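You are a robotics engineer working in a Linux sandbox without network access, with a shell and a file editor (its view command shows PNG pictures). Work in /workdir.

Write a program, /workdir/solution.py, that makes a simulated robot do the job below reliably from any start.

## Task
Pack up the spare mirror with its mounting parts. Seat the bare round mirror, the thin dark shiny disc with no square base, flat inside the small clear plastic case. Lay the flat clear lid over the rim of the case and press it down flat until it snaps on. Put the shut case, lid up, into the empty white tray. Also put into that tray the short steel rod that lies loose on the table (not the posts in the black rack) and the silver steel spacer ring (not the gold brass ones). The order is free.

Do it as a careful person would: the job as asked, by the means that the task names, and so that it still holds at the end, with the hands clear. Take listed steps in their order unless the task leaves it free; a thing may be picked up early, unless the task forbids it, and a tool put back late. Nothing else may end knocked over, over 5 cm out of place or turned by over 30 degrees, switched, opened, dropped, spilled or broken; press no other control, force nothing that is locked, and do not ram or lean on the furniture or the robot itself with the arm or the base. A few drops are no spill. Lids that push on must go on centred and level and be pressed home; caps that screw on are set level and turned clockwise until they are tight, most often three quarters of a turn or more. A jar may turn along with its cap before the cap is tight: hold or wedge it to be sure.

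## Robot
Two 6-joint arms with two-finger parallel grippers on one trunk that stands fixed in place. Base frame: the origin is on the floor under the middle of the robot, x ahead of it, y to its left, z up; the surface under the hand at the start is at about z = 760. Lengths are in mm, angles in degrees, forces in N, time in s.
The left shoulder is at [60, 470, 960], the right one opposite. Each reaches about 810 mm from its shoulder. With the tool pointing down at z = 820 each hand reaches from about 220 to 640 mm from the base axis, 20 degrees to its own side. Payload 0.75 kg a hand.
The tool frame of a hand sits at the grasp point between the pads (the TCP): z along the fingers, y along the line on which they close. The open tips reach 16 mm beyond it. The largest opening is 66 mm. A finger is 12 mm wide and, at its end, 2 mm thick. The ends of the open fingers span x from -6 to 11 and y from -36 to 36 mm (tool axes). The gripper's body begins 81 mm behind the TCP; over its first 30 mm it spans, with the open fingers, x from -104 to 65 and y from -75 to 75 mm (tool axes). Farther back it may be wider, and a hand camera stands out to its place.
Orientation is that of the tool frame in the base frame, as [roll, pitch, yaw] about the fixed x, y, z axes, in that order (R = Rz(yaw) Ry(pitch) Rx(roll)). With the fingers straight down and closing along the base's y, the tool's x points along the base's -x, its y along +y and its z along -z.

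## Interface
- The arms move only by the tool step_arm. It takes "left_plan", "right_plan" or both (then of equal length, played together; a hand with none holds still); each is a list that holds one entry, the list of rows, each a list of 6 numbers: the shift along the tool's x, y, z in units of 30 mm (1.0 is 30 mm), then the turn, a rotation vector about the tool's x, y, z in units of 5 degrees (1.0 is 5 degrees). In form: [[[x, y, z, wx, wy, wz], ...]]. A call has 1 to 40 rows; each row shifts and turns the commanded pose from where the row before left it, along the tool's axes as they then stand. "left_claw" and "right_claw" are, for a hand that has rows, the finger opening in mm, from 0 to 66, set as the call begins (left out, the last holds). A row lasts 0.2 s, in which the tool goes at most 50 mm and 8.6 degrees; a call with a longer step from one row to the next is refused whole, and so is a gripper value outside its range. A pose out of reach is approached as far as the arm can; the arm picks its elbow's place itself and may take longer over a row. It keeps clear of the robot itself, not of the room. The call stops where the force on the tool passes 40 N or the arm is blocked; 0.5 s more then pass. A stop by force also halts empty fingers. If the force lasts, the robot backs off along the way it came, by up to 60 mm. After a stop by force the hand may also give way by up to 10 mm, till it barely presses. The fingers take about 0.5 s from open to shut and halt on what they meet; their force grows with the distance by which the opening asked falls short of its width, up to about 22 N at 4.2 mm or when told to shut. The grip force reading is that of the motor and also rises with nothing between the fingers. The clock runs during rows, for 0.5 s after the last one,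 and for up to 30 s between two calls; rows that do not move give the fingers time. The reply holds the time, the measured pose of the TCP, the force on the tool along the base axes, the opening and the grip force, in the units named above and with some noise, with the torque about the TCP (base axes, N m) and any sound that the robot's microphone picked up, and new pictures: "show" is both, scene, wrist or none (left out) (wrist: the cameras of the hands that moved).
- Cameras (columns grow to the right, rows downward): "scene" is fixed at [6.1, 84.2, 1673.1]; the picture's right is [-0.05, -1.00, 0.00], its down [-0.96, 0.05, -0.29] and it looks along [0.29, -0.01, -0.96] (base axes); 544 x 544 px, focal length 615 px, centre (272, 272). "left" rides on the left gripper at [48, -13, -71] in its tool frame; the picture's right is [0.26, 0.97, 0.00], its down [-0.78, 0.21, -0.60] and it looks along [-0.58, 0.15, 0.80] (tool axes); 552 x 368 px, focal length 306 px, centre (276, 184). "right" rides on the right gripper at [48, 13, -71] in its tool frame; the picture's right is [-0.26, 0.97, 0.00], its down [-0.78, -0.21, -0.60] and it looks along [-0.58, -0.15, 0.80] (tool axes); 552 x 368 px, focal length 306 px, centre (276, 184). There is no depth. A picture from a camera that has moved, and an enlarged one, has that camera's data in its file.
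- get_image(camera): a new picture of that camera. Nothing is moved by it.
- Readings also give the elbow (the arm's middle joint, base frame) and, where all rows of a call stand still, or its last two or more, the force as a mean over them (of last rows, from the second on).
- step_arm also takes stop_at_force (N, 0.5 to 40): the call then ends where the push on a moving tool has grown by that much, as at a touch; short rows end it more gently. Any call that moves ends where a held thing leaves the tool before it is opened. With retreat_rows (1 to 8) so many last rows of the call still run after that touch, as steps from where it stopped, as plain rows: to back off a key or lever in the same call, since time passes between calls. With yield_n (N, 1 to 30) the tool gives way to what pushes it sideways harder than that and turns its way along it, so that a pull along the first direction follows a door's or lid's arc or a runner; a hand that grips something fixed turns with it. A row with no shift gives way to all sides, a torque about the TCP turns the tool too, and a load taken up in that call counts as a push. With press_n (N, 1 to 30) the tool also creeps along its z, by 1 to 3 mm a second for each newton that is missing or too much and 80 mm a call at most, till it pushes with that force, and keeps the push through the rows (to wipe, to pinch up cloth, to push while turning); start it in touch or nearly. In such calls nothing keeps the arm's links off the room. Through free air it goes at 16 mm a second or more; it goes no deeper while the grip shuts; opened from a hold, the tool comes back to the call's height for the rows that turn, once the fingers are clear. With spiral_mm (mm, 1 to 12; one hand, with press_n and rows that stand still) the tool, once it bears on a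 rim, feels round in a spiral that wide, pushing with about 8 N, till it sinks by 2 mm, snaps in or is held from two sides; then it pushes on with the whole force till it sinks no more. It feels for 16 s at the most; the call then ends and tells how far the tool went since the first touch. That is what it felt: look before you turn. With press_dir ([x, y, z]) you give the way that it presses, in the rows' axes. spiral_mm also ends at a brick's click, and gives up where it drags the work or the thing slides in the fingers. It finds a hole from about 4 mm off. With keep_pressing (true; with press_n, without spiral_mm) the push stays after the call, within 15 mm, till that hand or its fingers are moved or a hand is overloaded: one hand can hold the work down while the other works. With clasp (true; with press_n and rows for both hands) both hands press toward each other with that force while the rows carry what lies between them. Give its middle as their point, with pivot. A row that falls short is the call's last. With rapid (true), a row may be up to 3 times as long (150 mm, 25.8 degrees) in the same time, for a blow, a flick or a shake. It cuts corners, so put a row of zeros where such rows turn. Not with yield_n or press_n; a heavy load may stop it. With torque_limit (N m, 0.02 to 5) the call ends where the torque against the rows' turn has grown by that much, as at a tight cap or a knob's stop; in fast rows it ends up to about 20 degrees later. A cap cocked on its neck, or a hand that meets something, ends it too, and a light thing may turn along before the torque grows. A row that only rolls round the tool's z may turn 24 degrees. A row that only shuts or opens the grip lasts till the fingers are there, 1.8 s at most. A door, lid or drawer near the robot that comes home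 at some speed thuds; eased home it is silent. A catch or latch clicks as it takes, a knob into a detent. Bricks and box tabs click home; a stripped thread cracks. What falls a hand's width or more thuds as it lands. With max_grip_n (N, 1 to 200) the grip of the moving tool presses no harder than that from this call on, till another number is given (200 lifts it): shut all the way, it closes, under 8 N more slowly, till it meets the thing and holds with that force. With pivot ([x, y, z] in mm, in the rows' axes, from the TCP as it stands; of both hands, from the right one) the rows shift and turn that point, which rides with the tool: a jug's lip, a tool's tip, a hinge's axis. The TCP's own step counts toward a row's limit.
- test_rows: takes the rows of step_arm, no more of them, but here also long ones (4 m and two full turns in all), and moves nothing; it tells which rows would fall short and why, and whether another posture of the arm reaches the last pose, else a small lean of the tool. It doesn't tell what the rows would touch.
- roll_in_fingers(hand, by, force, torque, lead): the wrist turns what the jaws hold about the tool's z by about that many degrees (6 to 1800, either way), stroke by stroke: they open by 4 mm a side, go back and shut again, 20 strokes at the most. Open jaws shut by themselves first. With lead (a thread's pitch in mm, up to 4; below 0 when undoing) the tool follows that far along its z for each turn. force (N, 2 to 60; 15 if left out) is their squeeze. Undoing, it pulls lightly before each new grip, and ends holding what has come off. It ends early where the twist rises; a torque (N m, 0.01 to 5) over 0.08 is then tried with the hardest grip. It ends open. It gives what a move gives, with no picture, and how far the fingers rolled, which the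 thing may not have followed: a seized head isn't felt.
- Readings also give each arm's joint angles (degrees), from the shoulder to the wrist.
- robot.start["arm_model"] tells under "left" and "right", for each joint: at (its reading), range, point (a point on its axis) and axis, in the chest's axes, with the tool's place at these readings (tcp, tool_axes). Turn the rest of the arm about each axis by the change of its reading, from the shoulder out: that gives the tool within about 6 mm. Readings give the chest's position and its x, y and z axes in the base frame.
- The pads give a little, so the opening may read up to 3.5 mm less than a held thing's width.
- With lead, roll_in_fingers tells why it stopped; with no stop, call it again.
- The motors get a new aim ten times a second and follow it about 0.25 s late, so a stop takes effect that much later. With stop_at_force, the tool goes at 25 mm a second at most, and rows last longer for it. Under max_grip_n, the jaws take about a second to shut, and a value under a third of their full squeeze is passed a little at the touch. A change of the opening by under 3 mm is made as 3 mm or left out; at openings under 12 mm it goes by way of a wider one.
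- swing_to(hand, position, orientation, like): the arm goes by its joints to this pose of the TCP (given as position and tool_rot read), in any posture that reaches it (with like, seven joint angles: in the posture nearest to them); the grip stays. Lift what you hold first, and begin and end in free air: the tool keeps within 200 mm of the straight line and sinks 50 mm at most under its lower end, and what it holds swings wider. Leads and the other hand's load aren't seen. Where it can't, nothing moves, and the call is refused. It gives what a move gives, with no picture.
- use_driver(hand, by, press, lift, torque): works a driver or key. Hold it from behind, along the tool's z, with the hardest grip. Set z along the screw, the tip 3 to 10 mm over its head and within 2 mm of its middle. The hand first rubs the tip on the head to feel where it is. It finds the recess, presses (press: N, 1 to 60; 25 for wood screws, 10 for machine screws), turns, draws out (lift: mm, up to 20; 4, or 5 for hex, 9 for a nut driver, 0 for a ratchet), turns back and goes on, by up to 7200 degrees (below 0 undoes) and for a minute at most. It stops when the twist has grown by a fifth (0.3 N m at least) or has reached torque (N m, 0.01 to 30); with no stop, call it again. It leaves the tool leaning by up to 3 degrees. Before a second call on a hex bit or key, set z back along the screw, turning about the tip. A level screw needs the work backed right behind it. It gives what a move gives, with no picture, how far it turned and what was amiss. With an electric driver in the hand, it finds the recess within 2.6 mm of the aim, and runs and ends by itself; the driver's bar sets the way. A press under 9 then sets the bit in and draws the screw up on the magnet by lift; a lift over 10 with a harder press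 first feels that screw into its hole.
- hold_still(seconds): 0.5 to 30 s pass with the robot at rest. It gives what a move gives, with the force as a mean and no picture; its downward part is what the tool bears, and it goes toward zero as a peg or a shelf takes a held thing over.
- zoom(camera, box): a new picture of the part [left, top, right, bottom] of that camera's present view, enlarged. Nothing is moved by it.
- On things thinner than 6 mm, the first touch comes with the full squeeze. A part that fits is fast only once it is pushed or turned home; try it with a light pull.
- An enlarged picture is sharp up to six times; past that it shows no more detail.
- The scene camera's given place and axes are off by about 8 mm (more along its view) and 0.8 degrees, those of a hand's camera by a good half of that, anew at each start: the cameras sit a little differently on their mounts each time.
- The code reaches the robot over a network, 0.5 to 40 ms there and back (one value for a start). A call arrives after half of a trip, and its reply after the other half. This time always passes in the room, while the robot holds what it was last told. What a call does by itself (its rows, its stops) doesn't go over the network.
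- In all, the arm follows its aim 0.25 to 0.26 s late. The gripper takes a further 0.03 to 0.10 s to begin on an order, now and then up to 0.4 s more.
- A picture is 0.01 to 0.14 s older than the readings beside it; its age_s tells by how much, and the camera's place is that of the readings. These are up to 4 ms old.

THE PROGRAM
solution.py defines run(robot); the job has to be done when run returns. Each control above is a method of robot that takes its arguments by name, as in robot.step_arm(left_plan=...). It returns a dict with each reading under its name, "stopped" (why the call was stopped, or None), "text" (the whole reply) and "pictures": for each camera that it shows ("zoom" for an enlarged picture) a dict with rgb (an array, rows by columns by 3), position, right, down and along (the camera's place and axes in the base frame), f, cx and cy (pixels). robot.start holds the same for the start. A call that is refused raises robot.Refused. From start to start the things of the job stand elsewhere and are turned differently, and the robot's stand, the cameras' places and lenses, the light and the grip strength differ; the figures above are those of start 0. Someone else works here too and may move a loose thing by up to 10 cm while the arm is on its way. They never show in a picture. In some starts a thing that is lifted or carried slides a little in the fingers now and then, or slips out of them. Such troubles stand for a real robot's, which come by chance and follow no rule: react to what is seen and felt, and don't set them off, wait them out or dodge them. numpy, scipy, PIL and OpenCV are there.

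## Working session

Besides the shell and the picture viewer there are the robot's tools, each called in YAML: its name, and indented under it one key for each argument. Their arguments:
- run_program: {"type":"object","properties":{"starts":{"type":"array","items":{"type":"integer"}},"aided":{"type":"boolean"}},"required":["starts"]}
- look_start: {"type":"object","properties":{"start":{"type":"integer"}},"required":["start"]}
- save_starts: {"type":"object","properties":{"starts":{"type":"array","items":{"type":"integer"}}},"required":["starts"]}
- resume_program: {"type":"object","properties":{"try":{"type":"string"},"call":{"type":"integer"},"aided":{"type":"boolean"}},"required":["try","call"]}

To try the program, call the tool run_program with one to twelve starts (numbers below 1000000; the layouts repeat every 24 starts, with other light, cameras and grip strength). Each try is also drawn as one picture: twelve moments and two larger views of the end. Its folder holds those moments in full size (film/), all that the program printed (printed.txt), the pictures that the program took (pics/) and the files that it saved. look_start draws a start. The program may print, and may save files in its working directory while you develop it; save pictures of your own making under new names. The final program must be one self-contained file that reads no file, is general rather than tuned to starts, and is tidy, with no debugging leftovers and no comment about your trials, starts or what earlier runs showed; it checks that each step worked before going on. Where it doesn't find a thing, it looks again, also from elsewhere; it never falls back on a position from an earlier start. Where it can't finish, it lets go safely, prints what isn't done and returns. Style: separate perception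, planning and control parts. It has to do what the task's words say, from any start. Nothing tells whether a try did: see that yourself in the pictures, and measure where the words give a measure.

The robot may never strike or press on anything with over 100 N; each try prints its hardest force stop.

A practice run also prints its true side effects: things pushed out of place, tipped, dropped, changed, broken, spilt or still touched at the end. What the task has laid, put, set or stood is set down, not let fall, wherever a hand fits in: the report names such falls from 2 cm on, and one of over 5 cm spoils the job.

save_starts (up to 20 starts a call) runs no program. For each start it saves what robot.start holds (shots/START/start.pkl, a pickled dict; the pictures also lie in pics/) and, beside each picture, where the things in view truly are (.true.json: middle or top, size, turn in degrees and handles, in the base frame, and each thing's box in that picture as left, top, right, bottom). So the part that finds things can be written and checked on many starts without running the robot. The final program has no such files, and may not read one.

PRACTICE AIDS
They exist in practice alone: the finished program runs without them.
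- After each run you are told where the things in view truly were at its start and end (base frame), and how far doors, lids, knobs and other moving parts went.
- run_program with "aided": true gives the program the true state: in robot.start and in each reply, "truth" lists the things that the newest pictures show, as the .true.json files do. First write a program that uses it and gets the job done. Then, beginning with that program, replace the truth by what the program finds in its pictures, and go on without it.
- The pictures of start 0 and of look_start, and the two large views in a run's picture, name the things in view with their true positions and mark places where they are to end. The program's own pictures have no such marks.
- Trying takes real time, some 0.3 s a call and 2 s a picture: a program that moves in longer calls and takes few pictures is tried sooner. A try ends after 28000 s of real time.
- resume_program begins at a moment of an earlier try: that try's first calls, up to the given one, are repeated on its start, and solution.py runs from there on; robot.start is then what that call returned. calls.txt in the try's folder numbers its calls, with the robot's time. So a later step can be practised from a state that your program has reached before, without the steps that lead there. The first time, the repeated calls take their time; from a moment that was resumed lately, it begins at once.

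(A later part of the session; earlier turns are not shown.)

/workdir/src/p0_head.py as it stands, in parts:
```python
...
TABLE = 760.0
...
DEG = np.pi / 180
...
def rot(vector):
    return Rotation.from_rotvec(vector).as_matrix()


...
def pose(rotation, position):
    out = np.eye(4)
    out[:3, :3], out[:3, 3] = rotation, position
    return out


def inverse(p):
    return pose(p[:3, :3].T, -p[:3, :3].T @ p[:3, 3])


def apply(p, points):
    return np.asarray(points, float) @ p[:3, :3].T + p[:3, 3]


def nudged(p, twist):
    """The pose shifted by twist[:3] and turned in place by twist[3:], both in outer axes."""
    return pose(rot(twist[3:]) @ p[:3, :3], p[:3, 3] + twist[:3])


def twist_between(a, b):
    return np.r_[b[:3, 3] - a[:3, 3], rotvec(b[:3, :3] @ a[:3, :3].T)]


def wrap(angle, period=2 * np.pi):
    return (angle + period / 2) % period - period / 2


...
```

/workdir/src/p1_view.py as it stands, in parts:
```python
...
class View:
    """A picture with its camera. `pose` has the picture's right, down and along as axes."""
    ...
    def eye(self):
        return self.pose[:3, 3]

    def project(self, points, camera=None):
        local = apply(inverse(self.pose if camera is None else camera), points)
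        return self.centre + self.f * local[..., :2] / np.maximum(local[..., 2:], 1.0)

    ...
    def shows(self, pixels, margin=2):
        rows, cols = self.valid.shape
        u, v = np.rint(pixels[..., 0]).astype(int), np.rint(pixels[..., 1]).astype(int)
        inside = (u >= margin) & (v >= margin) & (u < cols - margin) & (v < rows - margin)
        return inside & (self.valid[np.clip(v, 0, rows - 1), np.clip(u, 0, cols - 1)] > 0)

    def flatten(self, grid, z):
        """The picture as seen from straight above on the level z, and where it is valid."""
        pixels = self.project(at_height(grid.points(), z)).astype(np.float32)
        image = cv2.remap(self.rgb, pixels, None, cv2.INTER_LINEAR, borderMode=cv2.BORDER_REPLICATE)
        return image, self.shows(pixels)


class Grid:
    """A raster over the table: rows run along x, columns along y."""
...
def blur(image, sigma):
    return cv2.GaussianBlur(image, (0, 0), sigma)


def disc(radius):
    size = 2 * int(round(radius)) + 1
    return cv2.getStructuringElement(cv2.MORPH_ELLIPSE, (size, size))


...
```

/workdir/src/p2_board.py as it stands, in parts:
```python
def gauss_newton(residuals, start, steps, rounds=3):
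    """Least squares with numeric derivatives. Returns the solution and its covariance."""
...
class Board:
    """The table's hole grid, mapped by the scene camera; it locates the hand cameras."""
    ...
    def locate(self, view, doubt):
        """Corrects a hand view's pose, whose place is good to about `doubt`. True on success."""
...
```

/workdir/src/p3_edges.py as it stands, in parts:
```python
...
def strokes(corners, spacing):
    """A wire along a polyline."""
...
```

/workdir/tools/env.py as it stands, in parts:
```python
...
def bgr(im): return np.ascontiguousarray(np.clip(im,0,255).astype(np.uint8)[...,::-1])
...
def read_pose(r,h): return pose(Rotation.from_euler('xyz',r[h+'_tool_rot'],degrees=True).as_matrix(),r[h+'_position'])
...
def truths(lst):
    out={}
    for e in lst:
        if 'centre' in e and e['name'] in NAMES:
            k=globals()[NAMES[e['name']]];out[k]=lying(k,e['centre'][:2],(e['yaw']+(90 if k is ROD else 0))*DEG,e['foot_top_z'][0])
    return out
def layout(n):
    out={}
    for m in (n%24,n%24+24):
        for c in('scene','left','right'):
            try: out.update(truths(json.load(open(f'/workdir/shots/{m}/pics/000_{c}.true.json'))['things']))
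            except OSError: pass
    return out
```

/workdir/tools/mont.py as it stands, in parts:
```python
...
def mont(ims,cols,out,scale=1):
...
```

```bash
cd /workdir; cat /tmp/t8.py; echo ------; cat /tmp/t5.py; echo -----; cat /tmp/t7.py; echo ----; cat exp/ctl.py; cat tools/mont.py tools/plot.py; tail -60 solution.py
```

```text
exec(open('tools/env.py').read())
for n in [3,5,7,12,13,15,21,22]:
    st,L=pickle.load(open(f'runs/008_start{n}/log.pkl','rb'))
    v=View([e for e in L if e['tag']=='mosaic'][0]['pic']);T=layout(n)
    t=time.time();B=Board([v],Grid((150,-400),(600,560),0.75));E=EdgeMap(v,(190,-300),(560,480),TABLE+10);s=f'{n} {v.rgb.shape[0]} {time.time()-t:.1f}s'
    for k in [TRAY,CASE,LID,ROD,SPACER,MIRROR]:
        C=E.search(k,count=12);R=[refine(c,v,slack=2.5) for c in C]
        d=np.array([np.linalg.norm(r.xy-T[k].xy) for r in R]);ok=d<12
        a=np.array([c.support for c in C]);b=np.array([c.support for c in R])
        i=(b*ok).argmax()
        s+=f' | {k.name[:4]} #{ok.argmax() if ok.any() else "X"} {(a*ok).max():.2f}/{(a*~ok).max():.2f} {(b*ok).max():.2f}/{(b*~ok).max():.2f} {(R[i].xy-T[k].xy).round().astype(int)}'
    print(s,f'{time.time()-t:.1f}s')
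------
exec(open('tools/env.py').read())
def read_pose(r,h): return pose(Rotation.from_euler('xyz',r[h+'_tool_rot'],degrees=True).as_matrix(),r[h+'_position'])
def seg(a,b,n):
    t=(np.arange(n)[:,None]+[.4,.6])/n
    return np.array(a,float)+t[...,None]*(np.array(b,float)-a)
def fw(m,w,L=30):
    a,t,k1,k2,k3,g,x0,z0,k4=m
    W=[]
    for s in(-1,1):
        A=np.array([x0+a,s*(w/2+g),z0]);B=A-[2*a,0,0];C=A+[0,s*t,0]
        parts=[seg(C+L*np.array([k2,s*k3,-1]),C+1*np.array([k2,s*k3,-1]),20),seg(A-[1,0,0],B+[1,0,0],10),seg(B+1*np.array([-k1,s*k4,-1]),B+L*np.array([-k1,s*k4,-1]),20)]
        W+= [p[:,::s] for p in parts]
    return np.concatenate(W)
m0=np.array([6,1.5,.2,.2,.42,0,0,16,0.])
NOM={'left':pose(rot(np.array([-31.17,-23.99,72.41])*DEG),[48.2,-12.75,-70.3]),'right':pose(rot(np.array([-25.7,-33.38,100.78])*DEG),[48.2,12.75,-70.3])}
def prof(v,W,cam,offs):
    e=v.project(W,cam);mid=e.mean(1);t=e[:,1]-e[:,0];t/=np.linalg.norm(t,axis=1,keepdims=True);n=t[:,::-1]*(1,-1)
    g=v.rgb[...,:2].mean(2)
    return mid,n,cv2.remap(g,(mid[:,None]+offs[:,None]*n[:,None]).astype(np.float32),None,cv2.INTER_LINEAR,borderMode=cv2.BORDER_REPLICATE)
groups=[]
for i in range(40):
    s=pickle.load(open(f'shots/{i}/start.pkl','rb'))
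    for h in NOM: groups.append((h,[(View(s['pictures'][h]),s[h+'_width'])]))
for run in ['006_start0','006_start4']:
    st,L=pickle.load(open(f'runs/{run}/log.pkl','rb'));G=[]
    for i,e in enumerate(L):
        if e['tag']=='fzoom' and L[i-1]['r']['right_width']>25:
            G+=[(View(L[i-1]['r']['pictures']['right']),L[i-1]['r']['right_width']),(View(e['r']['pictures']['zoom']),L[i-1]['r']['right_width'])]
    groups.append(('right',G[::-1][1:]+G[-1:]))
X=[]
for h,G in groups:
    v,w=G[0];W=fw(m0,w,15);mid,n,_=prof(v,W,NOM[h],np.zeros(1))
    S=np.array(list(itertools.product(np.arange(-9,9.1,1),repeat=3)))
    px=v.project(W.mean(1)[None]-S[:,None],NOM[h]);g=blur(np.clip(v.rgb[...,:2].mean(2),30,90),1)
    f=lambda p:cv2.remap(g,p.astype(np.float32),None,cv2.INTER_LINEAR)
    sc=(f(px+2*n)-f(px-2*n)).mean(1);k=np.abs(sc).argmax();X.append(np.r_[S[k],0,0,0]);sg=np.sign(sc[k])
print(sg);X=np.array(X);m=m0.copy();prior=np.r_[[3.]*3,[.3*DEG]*3]
for it in range(6):
    Lf=15 if it<2 else 30
    H=np.diag(1/np.array([1,1,.1,.1,.1,1,2,2,.03])**2);b=H@(m0-m);per=[];rms=[]
    for gi,(h,G) in enumerate(groups):
        obs=[]
        for v,w in G:
            offs=np.arange(-5,5.1,.25);mid,n,P=prof(v,fw(m,w,Lf),nudged(NOM[h],X[gi]),offs)
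            d=sg*ndimage.gaussian_filter1d(P,2.5,axis=1,order=1);k=d.argmax(1);ok=(d.max(1)>4)&(k>1)&(k<39)&v.shows(mid,6)
            obs.append((mid+offs[k][:,None]*n,n,ok))
        def res(z): return np.concatenate([(((v.project(fw(z[6:],w,Lf),nudged(NOM[h],z[:6])).mean(1)-o)*n).sum(1))[ok] for (v,w),(o,n,ok) in zip(G,obs)])
        z=np.r_[X[gi],m];r=res(z);Jc=np.column_stack([(res(z+d)-r)/1e-4 for d in np.eye(15)*1e-4]);wt=1/(0.5**2+r**2)
        A=Jc.T@(Jc*wt[:,None]);g=-Jc.T@(r*wt);A[:6,:6]+=np.diag(prior**-2);g[:6]-=X[gi]/prior**2
        Ai=np.linalg.inv(A[:6,:6]);H+=A[6:,6:]-A[6:,:6]@Ai@A[:6,6:];b+=g[6:]-A[6:,:6]@Ai@g[:6];per.append((Ai,g[:6],A[:6,6:]));rms.append(np.median(np.abs(r)))
    dm=np.linalg.solve(H,b);m+=dm
    for gi,(Ai,g,Bm) in enumerate(per): X[gi]+=Ai@(g-Bm@dm)
    print(np.array2string(m,precision=3),np.mean(rms),np.max(rms))
Y=X/np.r_[1,1,1,[DEG]*3];print(Y.mean(0),Y.std(0),np.abs(Y).max(0));print(Y[[1,80,9,81]])
-----
exec(open('tools/env.py').read())
ims=[]
def lid(x,v,rib=True):
    P=pose(rot_z(x[2]),[x[0],x[1],TABLE]);eye=apply(inverse(P),v.eye)
    b0=box_wire(72,52,0,2)*[x[3]/72,x[4]/52,0];top=b0+[0,0,x[5]];bot=b0+[0,0,x[6]]
    f=faces(box_wire(72,52,6,2),apply(inverse(pose(rot_z(np.pi/2),[X0[0],X0[1],TABLE])),v.eye))
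    W=[np.where(f[:,None,None],bot,top)]
    for s in(-1,1):
        w=strokes([[s*x[7],-14,x[8]],[s*x[7],14,x[8]]],2)
        W+=[w+x[9]*sideways(w,eye),w-x[9]*sideways(w,eye)]
    return apply(P,np.concatenate(W))
def case(x,v):
    P=pose(rot_z(x[2]),[x[0],x[1],TABLE]);eye=apply(inverse(P),v.eye)
    base=box_wire(70,50,0,5);f=faces(base,apply(inverse(pose(rot_z(X0[2]),[X0[0],X0[1],TABLE])),v.eye))
    rim=base*[x[3]/70,x[4]/50,0]+[0,0,x[5]];bot=base*[x[7]/70,x[8]/50,0]+[0,0,x[9]]
    s=sideways(rim,eye)
    return apply(P,np.concatenate([np.where(f[:,None,None],bot,rim+x[6]*s),rim-x[6]*s]))
for run,c0 in [('006_start0',(337,15,-5)),('006_start4',(378,-26,-163))]:
    st,L=pickle.load(open(f'runs/{run}/log.pkl','rb'))
    V=[View(e['r']['pictures']['zoom']) for e in L if e['tag']=='tile'];B=Board(V,Grid((150,-400),(560,560),0.75))
    H=[]
    for e in L[:22]:
        if 'right' in e['r']['pictures']:
            v=View(e['r']['pictures']['right'])
            if B.locate(v,14):
                v.valid=(cv2.erode((v.rgb.max(2)>45).astype(np.uint8),disc(4)));H.append(v)
    for name,fn,x0,d in [('lid',lid,[350,-140,np.pi/2,72,52,7,5,30,2.5,1.8],[6,6,.03,1,1,2,2,1,2,.5]),('case',case,[c0[0],c0[1],c0[2]*DEG,67,47,20.5,1.5,70,50,0.5],[6,6,.03,1,1,1,.3,1,1,.5])]:
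        X0=np.array(x0,float);vs=[v for v in V+H if v.shows(v.project(fn(X0,v)).mean(1)).mean()>0.6]
        best=None
        for dx,dy in itertools.product((-6,-3,0,3,6),repeat=2):
            x=X0.copy();x[:2]+=dx,dy;r=fit_wire(vs[:3],fn,x,np.r_[d[:3],np.array(d[3:])*.01],2)
            if best is None or r[1]>best[1]:best=r
        x=best[0];X0=x.copy()
        for k in range(3): x,s=fit_wire(vs,fn,x,d,1.5 if k==0 else .8)
        print(run,name,len(vs),x[:2],x[2]/DEG,x[3:],s)
        for v in [vs[0],vs[3],vs[-3],vs[-2]]: ims.append(crop(v,fn(x,v)))
mont(ims,4,'v/a.png')
----
BAND=np.radians([0.15,1.05,0.4,0.15,0.25,0.1])
def proj(p,X):
    d=np.array(X)-p['position']; z=d@p['along']
    return np.stack([p['cx']+p['f']*(d@p['right'])/z,p['cy']+p['f']*(d@p['down'])/z],-1)
def meas(a,r): return a.c.ik(read_pose(r,a.h),np.radians(r[a.h+'_joint angles'])[J])
def tiles(robot,LOG):
    r=robot.get_image(camera='scene');LOG.append(dict(tag='scene',r=r))
    sc=r['pictures']['scene']
    for y in [-170,0,170,340]:
        X=np.array([340,y,760.]);u=proj(sc,X);h=int(165*sc['f']/((X-sc['position'])@sc['along']))
        u=np.clip(u,h,544-h).astype(int)
        z=robot.zoom(camera='scene',box=[int(u[0]-h),int(u[1]-h),int(u[0]+h),int(u[1]+h)]);LOG.append(dict(tag='tile',r=z))
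    return sc
import sys,cv2,numpy as np
def mont(ims,cols,out,scale=1):
    h=max(i.shape[0] for i in ims);w=max(i.shape[1] for i in ims)
    P=[]
    for i in ims:
        if i.ndim==2: i=np.dstack([i]*3)
        c=np.zeros((h,w,3),np.uint8);c[:i.shape[0],:i.shape[1]]=np.clip(i,0,255);P.append(c)
    while len(P)%cols:P.append(np.zeros((h,w,3),np.uint8))
    M=np.vstack([np.hstack(P[r:r+cols]) for r in range(0,len(P),cols)])
    if scale!=1: M=cv2.resize(M,None,fx=scale,fy=scale,interpolation=cv2.INTER_AREA if scale<1 else cv2.INTER_CUBIC)
    cv2.imwrite(out,M)
if __name__=='__main__':
    mont([cv2.imread(f) for f in sys.argv[4:]],int(sys.argv[2]),sys.argv[1],float(sys.argv[3]))
import cv2,numpy as np
COL=[(0,0,0),(0,0,255),(0,160,0),(255,0,0),(0,160,200),(200,0,200),(200,160,0),(120,120,120)]
def plot(series,title='',w=520,h=300,xs=None,line=True,ylim=None):
    im=np.full((h,w,3),255,np.uint8)
    lo=min(np.min(s) for s in series);hi=max(np.max(s) for s in series)+1e-9
    if ylim: lo,hi=ylim
    if xs is None: xs=[np.arange(len(s)) for s in series]
    x0=min(np.min(x) for x in xs);x1=max(np.max(x) for x in xs)+1e-9
    for t in np.linspace(lo,hi,5):
        y=int(h-15-(t-lo)/(hi-lo)*(h-35));cv2.line(im,(40,y),(w,y),(225,225,225));cv2.putText(im,f'{t:.2f}',(0,y+4),0,.35,(0,0,0))
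    for k,(s,x) in enumerate(zip(series,xs)):
        P=np.c_[45+(np.array(x)-x0)/(x1-x0)*(w-55),h-15-(np.array(s)-lo)/(hi-lo)*(h-35)].astype(np.int32)
        if line: cv2.polylines(im,[P],False,COL[k%8],1,cv2.LINE_AA)
        for p in P: cv2.circle(im,tuple(int(v) for v in p),2,COL[k%8],-1)
    cv2.putText(im,f'{title}  x {x0:.1f}..{x1:.1f}',(50,12),0,.42,(0,0,0))
    return im
        if not jac: return T
        ax=np.array(ax);pt=np.array(pt)
        return T,np.hstack([np.cross(ax,T[:3,3]-pt),ax]).T
    def ik(s,T,q):
        q=np.array(q,float)
        for i in range(60):
            F,Jc=s.fk(q,True)
            e=np.r_[T[:3,3]-F[:3,3],rotvec(T[:3,:3]@F[:3,:3].T)]
            d=np.linalg.lstsq(Jc,e,rcond=None)[0]
            m=np.abs(d).max()
            q+=d*min(1,0.25/max(m,1e-12))
            if m<1e-7:break
        return q
class Arm:
    def __init__(s,robot,h,log):
        s.r=robot;s.h=h;s.T=read_pose(robot.start,h);s.c=Chain(robot.start,h);s.log=log;s.q=s.c.at.copy()
    def rows(s,Ts):
        out=[]
        for T in Ts:
            D=np.linalg.inv(s.T)@T
            out.append([float(x) for x in np.r_[D[:3,3]/30,np.degrees(rotvec(D[:3,:3]))/5]]);s.T=T
        return out
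    def send(s,Ts,tag='',**kw):
        r=s.r.step_arm(**{s.h+'_plan':[s.rows(Ts)]},**kw)
        s.log.append(dict(h=s.h,cmd=s.T.copy(),r=r,tag=tag,kw=kw))
        return r
    def go(s,p,R,step=30,hold=0,**kw):
        p=np.array(p,float);p0=s.T[:3,3];R0=s.T[:3,:3]
        rv=rotvec(R0.T@R)
        n=int(max(1,np.ceil(np.linalg.norm(p-p0)/step),np.ceil(np.degrees(np.linalg.norm(rv))/7)))
        Ts=[pose(R0@rot(rv*k/n),p0+(p-p0)*k/n) for k in range(1,n+1)]
        r=s.send(Ts+[Ts[-1]]*hold,**kw)
        s.q=s.c.ik(s.T,np.radians(r[s.h+'_joint angles'])[J])
        return r
def packv(v): return dict(rgb=np.rint(v.rgb).astype(np.uint8),position=v.eye,right=v.pose[:3,0],down=v.pose[:3,1],along=v.pose[:3,2],f=v.f,cx=v.centre[0]+.5,cy=v.centre[1]+.5)
def run(robot):
    LOG=[]
    try: body(robot,LOG)
    finally: pickle.dump((robot.start,LOG),open('log.pkl','wb'))
def body(robot,LOG):
    t=time.time()
    A={h:Arm(robot,h,LOG) for h in ('left','right')};home={'left':[300,500,1020],'right':[300,-460,1000]}
    for h in A: A[h].go(home[h],down(0))
    v=photograph(robot,Grid((200,-240),(501,421),20).points().reshape(-1,2))
    r=A['left'].send([A['left'].T],show='scene')
    LOG.append(dict(tag='mosaic',pic=packv(v),truth=r['truth']))
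    T={e['name']:e for e in r['truth'] if 'centre' in e}
    for h in A:
        a=A[h];sg=1 if h=='left' else -1
        a.go([320,sg*100,940],down(0),hold=1,show='wrist',tag='first')
        for n in ['round mirror','clear optics case','optics case lid','steel post','steel spacer','drying tray']:
            c=np.array(T[n]['centre'],float)
            if (c[1]>0)!=(h=='left'): continue
            yaw=T[n]['yaw']+(90 if n=='steel post' else 0) if n[-2:] not in('or','er') else 0
            yaw=(yaw+90)%180-90
            d=c[:2]-[60,sg*470];c[:2]-=d/np.linalg.norm(d)*max(0,np.linalg.norm(d)-560);c[0]=min(c[0],370 if n=='drying tray' else 410)
            for z in (870,828): a.go([c[0],c[1],z],down(yaw),hold=1,show='wrist',tag=n)
            a.go([c[0],c[1],870],down(yaw))
        a.go([300,sg*250,950],down(0));a.go(home[h],down(0))
    print(time.time()-t)
```

View /workdir/start0/pics/000_scene.png

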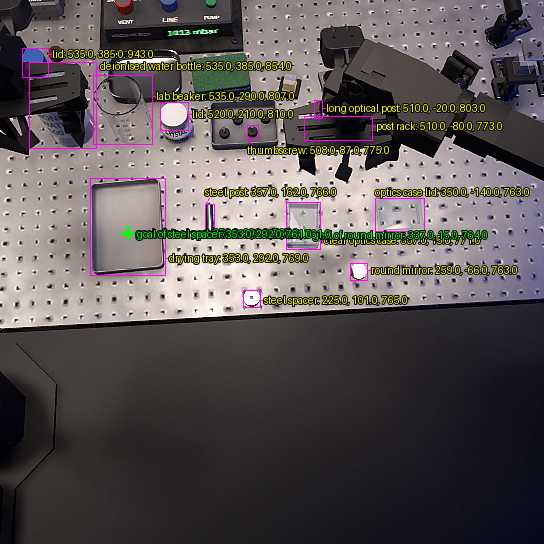

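```bash
cd /workdir; cat > /tmp/a1.py <<'E'
exec(open('tools/env.py').read())
ims=[]
for k in [MIRROR,SPACER,ROD]:
  for n in [3,5,7,12,13,15,21,22]:
    st,L=pickle.load(open(f'runs/008_start{n}/log.pkl','rb'))
    v=View([e for e in L if e['tag']=='mosaic'][0]['pic']);T=layout(n)
    B=Board([v],Grid((150,-400),(600,560),0.75))
    im,_=v.flatten(Grid(T[k].xy-45,T[k].xy+45,0.45),TABLE+6)
    ims.append(bgr(im))
mont(ims,8,'v/a.png')
E
python3 /tmp/a1.py
```

```text
(no output)
```

View /workdir/v/a.png

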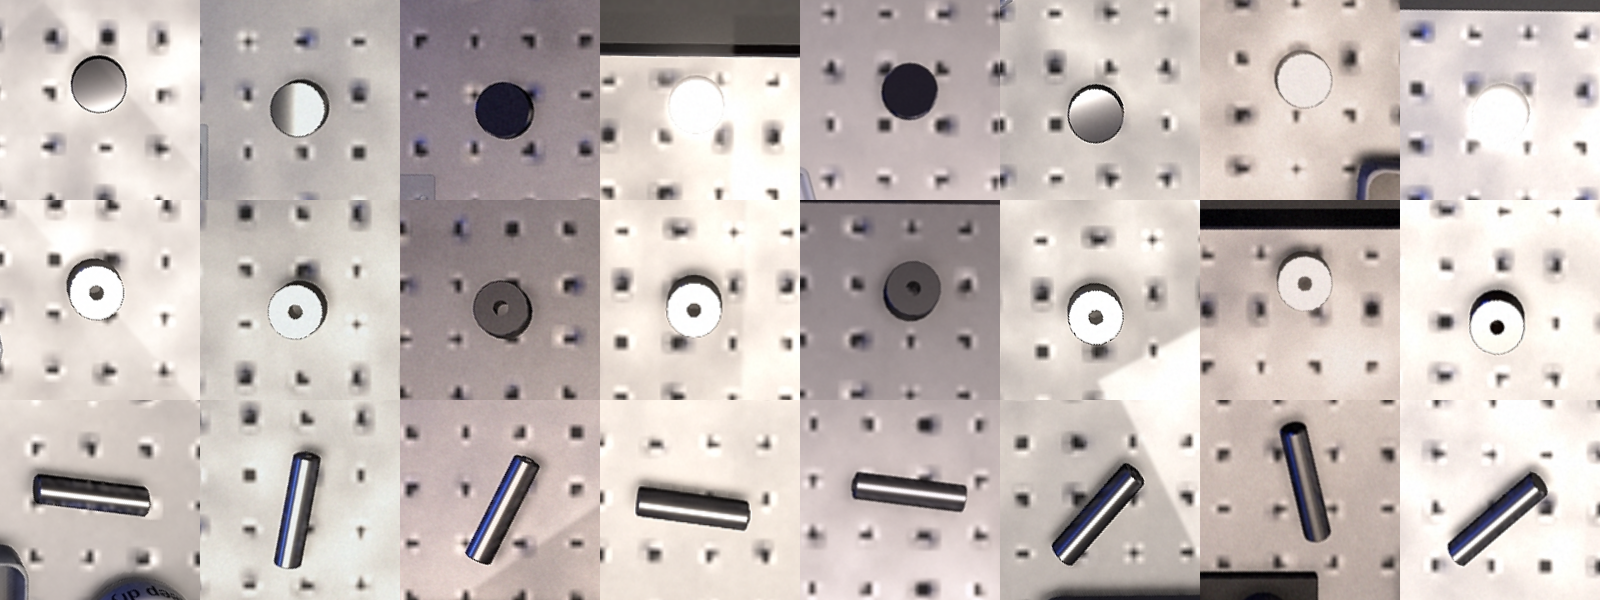

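```bash
cd /workdir; cat > /tmp/a2.py <<'E'
exec(open('tools/env.py').read())
ims=[]
for n in [3,7]:
    st,L=pickle.load(open(f'runs/008_start{n}/log.pkl','rb'))
    for e in L:
        if 'r' in e and e['h'] in e['r']['pictures'] and e['tag'] in('first','round mirror','optics case lid'):
            ims.append(bgr(e['r']['pictures'][e['h']]['rgb']));print(n,e['h'],e['tag'],e['r'][e['h']+'_position'])
mont(ims,3,'v/a.png')
print(st['arm_model']['left']);print([k for k in st])
E
python3 /tmp/a2.py
```

```text
3 left first [319.3, 102.7, 940.4]
3 right first [318.6, -102.5, 945.1]
3 right round mirror [257.4, -43.0, 875.2]
3 right round mirror [260.2, -37.5, 838.8]
3 right optics case lid [348.4, -139.1, 863.0]
3 right optics case lid [351.9, -136.1, 837.9]
7 left first [320.6, 102.0, 942.5]
7 right first [317.4, -100.5, 942.7]
7 right round mirror [297.2, -119.3, 873.9]
7 right round mirror [297.9, -118.5, 833.6]
7 right optics case lid [348.8, -186.0, 865.7]
7 right optics case lid [350.8, -185.0, 836.4]
{'at': [52.07, 17.75, 0.0, 77.27, 0.01, 85.76, 51.94], 'range': [[-175.0, 175.0], [-104.0, 70.0], [0.0, 0.0], [2.0, 178.0], [-175.0, 175.0], [-105.0, 126.0], [-175.0, 175.0]], 'point': [[60.0, 470.0, -48.1], [60.0, 470.0, 0.0], [60.0, 470.0, 0.0], [151.1, 353.1, 267.6], [273.5, 196.0, 250.1], [334.8, 117.4, 241.3], [333.9, 118.5, 136.6]], 'axis': [[0.0, 0.0, -1.0], [0.7888, 0.6146, 0.0], [0.0, 0.0, 0.0], [0.7888, 0.6146, 0.0], [-0.6123, 0.7858, 0.0875], [0.7888, 0.6146, -0.0002], [0.0085, -0.0107, 0.9999]], 'slides': [False, False, False, False, False, False, False], 'tcp': [333.1, 119.5, 41.6], 'tool_axes': [[-1.0, 0.0015, 0.0078], [0.0016, 0.9999, 0.0106], [-0.0078, 0.0107, -0.9999]]}
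['stopped', 'text', 't', 'left_position', 'left_tool_rot', 'left_force', 'left_moment', 'left_width', 'left_finger_force', 'left_joint angles', 'left_elbow', 'right_position', 'right_tool_rot', 'right_force', 'right_moment', 'right_width', 'right_finger_force', 'right_joint angles', 'right_elbow', 'chest position', 'chest axes', 'truth', 'pictures', 'arm_model']
```

View /workdir/v/a.png

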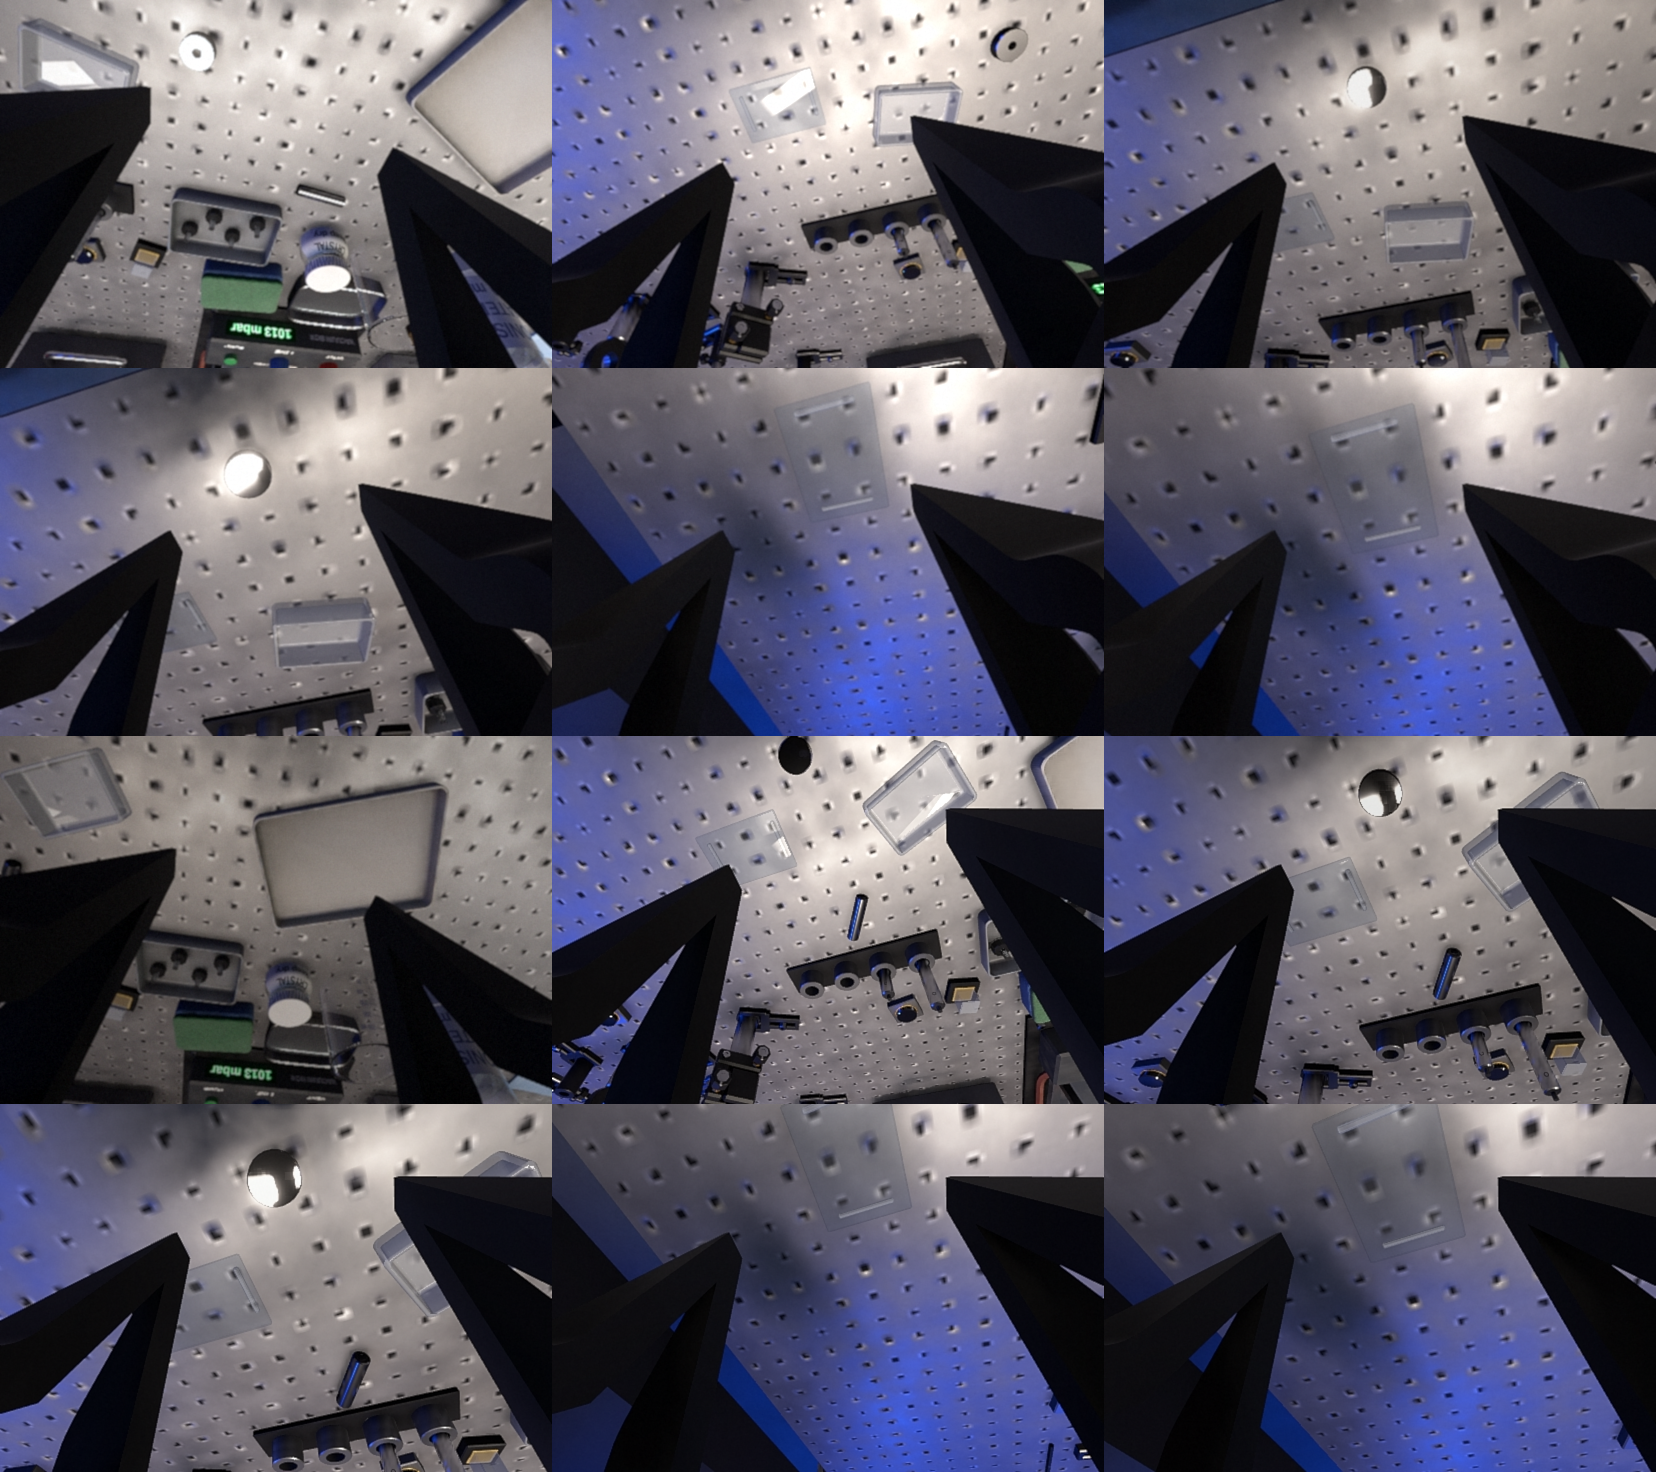

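```bash
cd /workdir; df -h . | tail -1; ls runs/008_start3 runs/008_start3/pics | head -60; head -20 runs/008_start3/calls.txt | cut -c1-200; du -sh runs/008_start3/*; cat > /tmp/a3.py <<'E'
exec(open('tools/env.py').read())
for n in range(24):
    T=layout(n);s=f'{n:2d}'
    for k in [MIRROR,CASE,LID,ROD,SPACER,TRAY]:
        if k not in T: s+=' | ?';continue
        t=T[k];dl=np.linalg.norm(t.xy-[60,470]);dr=np.linalg.norm(t.xy-[60,-470])
        s+=f' | {k.name[:4]} {t.xy[0]:3.0f},{t.xy[1]:4.0f}'+('' if k.round else f',{wrap(t.yaw,np.pi)/DEG:3.0f}')+f' L{dl:.0f} R{dr:.0f}'
    print(s)
E
python3 /tmp/a3.py
```

```text
/dev/vda        252G  1.8G   80G   3% /
runs/008_start3:
calls.txt
film
film.png
log.pkl
pics
printed.txt
solution.py

runs/008_start3/pics:
000_left.json
000_left.png
000_right.json
000_right.png
000_scene.json
000_scene.png
004_scene.json
004_scene.png
005_zoom.json
005_zoom.png
006_zoom.json
006_zoom.png
007_zoom.json
007_zoom.png
008_zoom.json
008_zoom.png
009_zoom.json
009_zoom.png
010_zoom.json
010_zoom.png
011_zoom.json
011_zoom.png
012_scene.json
012_scene.png
013_left.json
013_left.png
014_left.json
014_left.png
016_left.json
016_left.png
018_left.json
018_left.png
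020_left.json
020_left.png
022_left.json
022_left.png
023_left.json
023_left.png
029_right.json
029_right.png
030_right.json
030_right.png
031_right.json
031_right.png
034_right.json
034_right.png
035_right.json
035_right.png
038_right.json
038_right.png
1 1.9 s step_arm
2 5.5 s step_arm
3 5.5 s get_image
4 5.6 s zoom
5 5.8 s zoom
6 5.9 s zoom
7 6.0 s zoom
8 6.2 s zoom
9 6.3 s zoom
10 6.5 s zoom
11 7.3 s step_arm
12 10.9 s step_arm
13 14.2 s step_arm
14 15.3 s step_arm
15 16.2 s step_arm
16 19.6 s step_arm
17 20.7 s step_arm
18 21.6 s step_arm
19 24.4 s step_arm
20 25.5 s step_arm
4.0K	runs/008_start3/calls.txt
2.6M	runs/008_start3/film
1.2M	runs/008_start3/film.png
21M	runs/008_start3/log.pkl
8.1M	runs/008_start3/pics
4.0K	runs/008_start3/printed.txt
16K	runs/008_start3/solution.py
 0 | mirr 259, -66 L572 R450 | case 337,  15, -5 L533 R559 | lid 350,-140,-90 L675 R439 | rod 357, 162,  1 L428 R698 | spac 225, 101 L404 R594 | tray 353, 292,  2 L343 R816
 1 | mirr 229, -42 L539 R460 | case 318, -22,-25 L556 R517 | lid 350,-140,-90 L675 R439 | rod 416,  19, 20 L575 R605 | spac 340,  49 L506 R590 | tray 281, 209, 59 L342 R714
 2 | mirr 229,-107 L601 R400 | case 339,  78, 54 L481 R615 | lid 350,-140,-90 L675 R439 | rod 448, -49, 30 L648 R573 | spac 278,   3 L515 R521 | tray 392, 219, 86 L416 R765
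 3 | mirr 258, -41 L548 R472 | case 386, -26, 78 L594 R551 | lid 350,-140,-90 L675 R439 | rod 456, 186, 84 L487 R766 | spac 349,  55 L506 R599 | tray 327, 306, 64 L313 R821
 4 | mirr 225, -63 L558 R439 | case 378, -26, 17 L589 R546 | lid 350,-140,-90 L675 R439 | rod 293, 143,-84 L402 R656 | spac 391, 133 L472 R688 | tray 393, 250, 12 L399 R793
 5 | mirr 317, -63 L592 R481 | case 404, -46, 67 L620 R546 | lid 350,-140,-90 L675 R439 | rod 352,  60,-10 L503 R605 | spac 280,  62 L464 R576 | tray 362, 221,-22 L391 R754
 6 | mirr 293,-100 L616 R437 | case 424, -81, 87 L660 R533 | lid 350,-140,-90 L675 R439 | rod 357,  80, 14 L490 R625 | spac 291,  23 L503 R544 | tray 380, 182,-12 L431 R726
 7 | mirr 295,-123 L638 R419 | case 354, -45,-67 L593 R517 | lid 350,-190,-90 L721 R403 | rod 447,-119,-27 L705 R522 | spac 275, -16 L531 R502 | tray 369, 181,-69 L423 R721
 8 | mirr 264,-108 L613 R416 | case 345,  37,-61 L518 R582 | lid 350,-140,-90 L675 R439 | rod 432,  52, 28 L560 R641 | spac 239,  52 L455 R552 | tray 331, 218,  0 L370 R739
 9 | mirr 227, -60 L556 R443 | case 394,  38, 70 L546 R608 | lid 350,-140,-90 L675 R439 | rod 447, -69, 48 L664 R557 | spac 232,  11 L490 R511 | tray 287, 187,-39 L363 R695
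10 | mirr 227,-121 L614 R387 | case 360,  32, 89 L531 R585 | lid 350,-140,-90 L675 R439 | rod 442,  85,-34 L542 R674 | spac 225, 170 L342 R661 | tray 405, 207, 86 L434 R760
11 | mirr 254,-101 L603 R417 | case 418, -21,-49 L608 R574 | lid 350,-140,-90 L675 R439 | rod 417,  99, 48 L515 R672 | spac 218,  17 L480 R512 | tray 322, 294, -8 L316 R808
12 | mirr 222, 127 L379 R619 | case 279,  22,  8 L499 R539 | lid 350, -90,-90 L631 R478 | rod 414, 204, 83 L443 R761 | spac 319, 120 L435 R644 | tray 265, 345,  5 L240 R840
13 | mirr 323,  98 L456 R626 | case 393,  24,-74 L557 R596 | lid 350, -90,-90 L631 R478 | rod 369, 180, 83 L424 R720 | spac 242, 137 L379 R634 | tray 309, 324, 70 L289 R832
14 | mirr 242,-153 L649 R366 | case 246, -77, 89 L578 R435 | lid 350,-140,-90 L675 R439 | rod 383, -31, 48 L596 R545 | spac 311,  85 L460 R609 | tray 312, 203, 32 L367 R719
15 | mirr 332, -69 L604 R485 | case 272,-145,-58 L651 R388 | lid 350,-190,-90 L721 R403 | rod 442,  21,-42 L590 R622 | spac 319,  11 L527 R546 | tray 312, 228, 60 L349 R742
16 | mirr 284,-119 L630 R416 | case 385,   4,-28 L568 R575 | lid 350,-140,-90 L675 R439 | rod 304,  48, 77 L487 R573 | spac 225, 179 L335 R670 | tray 346, 167, -7 L417 R698
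17 | mirr 285,  18 L505 R537 | case 350,  88, -6 L480 R629 | lid 350, -90,-90 L631 R478 | rod 431,  67, 29 L548 R653 | spac 227,  65 L438 R560 | tray 295, 279,-14 L303 R785
18 | mirr 242,  12 L493 R515 | case 363,   0,-19 L559 R559 | lid 350,-140,-90 L675 R439 | rod 448, 123,-62 L521 R709 | spac 368, 169 L431 R709 | tray 365, 279,-82 L360 R809
19 | mirr 245,  -4 L509 R501 | case 425,  -8, -2 L601 R589 | lid 350,-140,-90 L675 R439 | rod 411,  60, 18 L540 R636 | spac 314,  10 L525 R543 | tray 368, 225, -5 L394 R760
20 | mirr 256, -92 L595 R426 | case 372, -35,-18 L594 R535 | lid 350,-190,-90 L721 R403 | rod 309, 100,-32 L446 R622 | spac 287,   7 L516 R528 | tray 386, 259, 55 L388 R799
21 | mirr 246,  40 L469 R543 | case 336, -38, 79 L578 R513 | lid 350,-190,-90 L721 R403 | rod 447, -51, 13 L649 R570 | spac 223,-118 L610 R388 | tray 360, 115, -4 L465 R657
22 | mirr 247, -49 L552 R461 | case 434,  21, 50 L584 R617 | lid 350, -90,-90 L631 R478 | rod 314,  66,-49 L477 R593 | spac 335, 211 L378 R734 | tray 383, 333,  2 L351 R866
23 | mirr 294, -57 L577 R475 | case 350, -20,-90 L569 R535 | lid 350,-140,-90 L675 R439 | rod 433,  30,-67 L577 R624 | spac 285,  58 L469 R574 | tray 307, 190, 28 L373 R705
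```

```bash
cd /workdir; cat > src/p5_hand.py <<'E'


# --------------------------------------------------------------------------------------
# Perception: the hands
# --------------------------------------------------------------------------------------
# A hand's frame lies midway between its fingertips. z points up the fingers, y along the
# line on which they close, and the hand camera looks toward +x.

HAND_IN_TOOL = pose(np.diag([-1.0, 1, -1]), (2.8, 0, 17.0))


def finger_section(opening, side, height):
    """Corners of a finger at this height over its tip: inner near, inner far, outer far, near."""
    near, far = -4.87 - 0.207 * height, 4.87 + 0.349 * height
    inner = side * (opening / 2 + 0.094 * height)
    outer = side * (opening / 2 + 2.0 + 0.426 * height)
    return np.array([[near, inner, height], [far, inner, height],
                     [far, outer, height], [near, outer, height]])


def finger_outline(opening, height):
    """The fingers' outline as the hand camera sees it; the dark side is always the same."""
    parts = []
    for side in (-1, 1):
        tip, top = finger_section(opening, side, 0), finger_section(opening, side, height)
        for a, b in ((top[3], tip[3]), (tip[0], tip[1]), (tip[1], top[1])):
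            parts.append(strokes([a, b][::side], 1.0)[1:-1])
    return np.concatenate(parts)


def find_mount(view, mount, opening):
    """The camera's true pose on its hand, from the outline of the open fingers; or None."""
    def sample(image, pixels):
        return cv2.remap(image, pixels.astype(np.float32), None, cv2.INTER_LINEAR,
                         borderMode=cv2.BORDER_REPLICATE)

    def across(wire, camera):
        ends = view.project(wire, camera)
        tangent = ends[:, 1] - ends[:, 0]
        return ends.mean(1), tangent[:, ::-1] * (1, -1) / np.linalg.norm(tangent, axis=1)[:, None]

    grey, wire = view.rgb[..., :2].mean(2), finger_outline(opening, 15)
    _, normal = across(wire, mount)
    shifts = np.array(list(itertools.product(np.arange(-14.0, 14.1), repeat=3)))
    pixels = view.project(wire.mean(1) - shifts[:, None], mount)
    dark = blur(np.clip(grey, 30, 90), 1)
    contrast = (sample(dark, pixels + 2 * normal) - sample(dark, pixels - 2 * normal)).mean(1)
    twist, prior = np.r_[shifts[contrast.argmax()], 0, 0, 0], np.r_[[4.0] * 3, [0.3 * DEG] * 3]
    offsets = np.arange(-5, 5.1, 0.25)
    for height in (15, 30, 30):
        wire = finger_outline(opening, height)
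        middle, normal = across(wire, nudged(mount, twist))
        profiles = sample(grey, middle[:, None] + offsets[:, None] * normal[:, None])
        slopes = ndimage.gaussian_filter1d(profiles, 2.5, axis=1, order=1)
        miss = offsets[slopes.argmax(1)]
        good = (slopes.max(1) > 2.5) & (np.abs(miss) < 4.6) & view.shows(middle, 6)

        def residuals(x):
            moved = view.project(wire.mean(1), nudged(mount, x)) - middle
            return np.r_[(((moved * normal).sum(1) - miss) / np.hypot(0.5, miss))[good], x / prior]

        twist, _ = gauss_newton(residuals, twist, TWIST_STEPS, 2)
    view.mount_share = np.mean(good & (np.abs(miss) < 1.1))  # DEV
    return nudged(mount, twist) if np.mean(good & (np.abs(miss) < 1.1)) > 0.55 else None


def mask_fingers(view, mount, opening):
    """Marks the part of a hand view that the fingers hide."""
    hidden = np.zeros_like(view.valid)
    for side in (-1, 1):
        corners = np.vstack([finger_section(opening, side, h) for h in (0, 62)])
        hull = cv2.convexHull(np.rint(view.project(corners, mount)).astype(np.int32))
        cv2.fillConvexPoly(hidden, hull, 1)
    view.valid = 1 - cv2.dilate(hidden, disc(4 * view.f / 306))


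class Chain:
    """Kinematics of an arm: between joint readings and the pose that they give the hand."""

    def __init__(self, start, side):
        model = {key: np.array(value) for key, value in start["arm_model"][side].items()}
        chest = pose(np.transpose(start["chest axes"]), start["chest position"])
        used = np.linalg.norm(model["axis"], axis=1) > 0.5
        self.rest, self.limits = DEG * model["at"][used], DEG * model["range"][used]
        self.points = apply(chest, model["point"][used])
        self.axes = model["axis"][used] @ chest[:3, :3].T
        self.axes /= np.linalg.norm(self.axes, axis=1, keepdims=True)
        tool = pose(Rotation.from_matrix(model["tool_axes"].T).as_matrix(), model["tcp"])
        self.hand = chest @ tool @ HAND_IN_TOOL
        self.shoulder, self.wrist = self.points[1], apply(inverse(self.hand), self.points[4])

    def forward(self, joints):
        """The hand's pose, and its twist for each joint's turn."""
        moved, axes, points = np.eye(4), [], []
        turns = rot(self.axes * (joints - self.rest)[:, None])
        for axis, point, turn in zip(self.axes, self.points, turns):
            axes.append(moved[:3, :3] @ axis)
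            points.append(apply(moved, point))
            moved = moved @ pose(turn, point - turn @ point)
        hand = moved @ self.hand
        return hand, np.hstack([np.cross(axes, hand[:3, 3] - np.array(points)), axes]).T

    def solve(self, hand, near):
        """Joint angles for this pose, or None if it is out of reach."""
        joints = np.array(near, float)
        for _ in range(60):
            now, jac = self.forward(joints)
            step = np.linalg.lstsq(jac, twist_between(now, hand), rcond=None)[0]
            joints += step * min(1, 0.3 / (np.abs(step).max() + 1e-12))
            if np.abs(step).max() < 1e-5:
                return wrap(joints)
        return None


class PoseError:
    """How far a hand truly lies from its reading, learnt from camera fixes.

    A Gaussian process: joint offsets, sag and frame offsets, and a smooth remainder.
    """
    NOISE = np.r_[[0.3] * 3, [0.1 * DEG] * 3]
    REMAINDER = np.r_[[1.2] * 3, [0.3 * DEG] * 3]
    RANGE = DEG * np.array([25, 25, 30, 25, 30, 60])

    def __init__(self, chain):
        self.chain, self.fixes = chain, []
        self.inverse, self.weights = np.zeros((0, 0)), np.zeros(0)

    def _effects(self, joints):
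        hand, jac = self.chain.forward(joints)
        frame = np.eye(6)
        frame[:3, 3:] = np.cross(np.eye(3), hand[:3, 3] - (350, 0, TABLE)).T
        return np.hstack([jac * 2 * DEG, jac * jac[2] / 500 * DEG,
                          frame * np.r_[[7] * 3, [0.4 * DEG] * 3],
                          np.kron(np.eye(2), hand[:3, :3]) * np.r_[[1.5] * 3, [0.5 * DEG] * 3]])

    def _kernel(self, joints, effects):
        blocks = [effects @ other_effects.T + np.diag(self.REMAINDER ** 2)
                  * np.exp(-0.5 * np.sum(((joints - other) / self.RANGE) ** 2))
                  for other, other_effects, _ in self.fixes]
        return np.hstack([np.zeros((6, 0))] + blocks)

    def add(self, joints, true_pose):
        twist = twist_between(self.chain.forward(joints)[0], true_pose)
        self.fixes = self.fixes[-29:] + [(joints, self._effects(joints), twist)]
        age = np.arange(len(self.fixes))[::-1]
        noise = np.outer(1 + np.minimum(age, 2), self.NOISE).ravel()
        kernel = np.vstack([self._kernel(*fix[:2]) for fix in self.fixes])
        self.inverse = np.linalg.inv(kernel + np.diag(noise ** 2))
        self.weights = self.inverse @ np.concatenate([fix[2] for fix in self.fixes])

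    def twist(self, joints):
        return self._kernel(joints, self._effects(joints)) @ self.weights

    def doubt(self, joints):
        """How far off the corrected position may still be."""
        effects = self._effects(joints)
        kernel = self._kernel(joints, effects)
        spread = effects @ effects.T + np.diag(self.REMAINDER ** 2) - kernel @ self.inverse @ kernel.T
        return float(np.sqrt(np.diag(spread)[:2].max()))
E
cat > /tmp/b1.py <<'E'
exec(open('tools/env.py').read())
ims=[];allv={}
for n in [3,5,7,15,21]:
    st,L=pickle.load(open(f'runs/008_start{n}/log.pkl','rb'))
    sv=View([e for e in L if e['tag']=='mosaic'][0]['pic']);B=Board([sv],Grid((150,-400),(600,560),0.75))
    V=[]
    for h in('left','right'):
        C=Chain(st,h);PE=PoseError(C);mount=None
        for e in L:
            if 'r' not in e or e['h']!=h or h not in e['r']['pictures']: continue
            r=e['r'];v=View(r['pictures'][h]);H=read_pose(r,h)@HAND_IN_TOOL
            q=C.solve(H,np.radians(r[h+'_joint angles'])[[0,1,3,4,5,6]])
            t=time.time();m=find_mount(v,inverse(H)@v.pose,r[h+'_width']);t=time.time()-t
            if mount is None: mount=m;print(n,h,'mount',twist_between(inverse(H)@v.pose,m)/np.r_[1,1,1,[DEG]*3],round(t,2))
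            mask_fingers(v,mount,r[h+'_width'])
            pred=nudged(H,PE.twist(q));d=PE.doubt(q);v.pose=pred@mount
            ok=B.locate(v,min(14,2+d))
            T=v.pose@inverse(mount)
            print(f"   {e['tag'][:14]:14s} z{H[2,3]:.0f} ok{int(ok)} doubt {d:.1f}",twist_between(pred,T)/np.r_[1,1,1,[DEG]*3],'share %.2f'%v.mount_share,None if m is None else (m[:3,3]-mount[:3,3]),v.info[:2])
            if ok: PE.add(q,T);V.append((h,e['tag'],v,truths(r['truth'])))
            if e['tag']=='first': ims.append(bgr(v.rgb*(0.5+0.5*v.valid[...,None])+(1-v.valid[...,None])*np.array([60,0,0])))
    allv[n]=(sv,V)
mont(ims[:6],3,'v/a.png')
E
python3 /tmp/b1.py
```

```text
Traceback (most recent call last):
  File "/tmp/b1.py", line 14, in <module>
    if mount is None: mount=m;print(n,h,'mount',twist_between(inverse(H)@v.pose,m)/np.r_[1,1,1,[DEG]*3],round(t,2))
                                                ~~~~~~~~~~~~~^^^^^^^^^^^^^^^^^^^^^
  File "/workdir/src/p0_head.py", line 58, in twist_between
    return np.r_[b[:3, 3] - a[:3, 3], rotvec(b[:3, :3] @ a[:3, :3].T)]
                 ~^^^^^^^
TypeError: 'NoneType' object is not subscriptable
```

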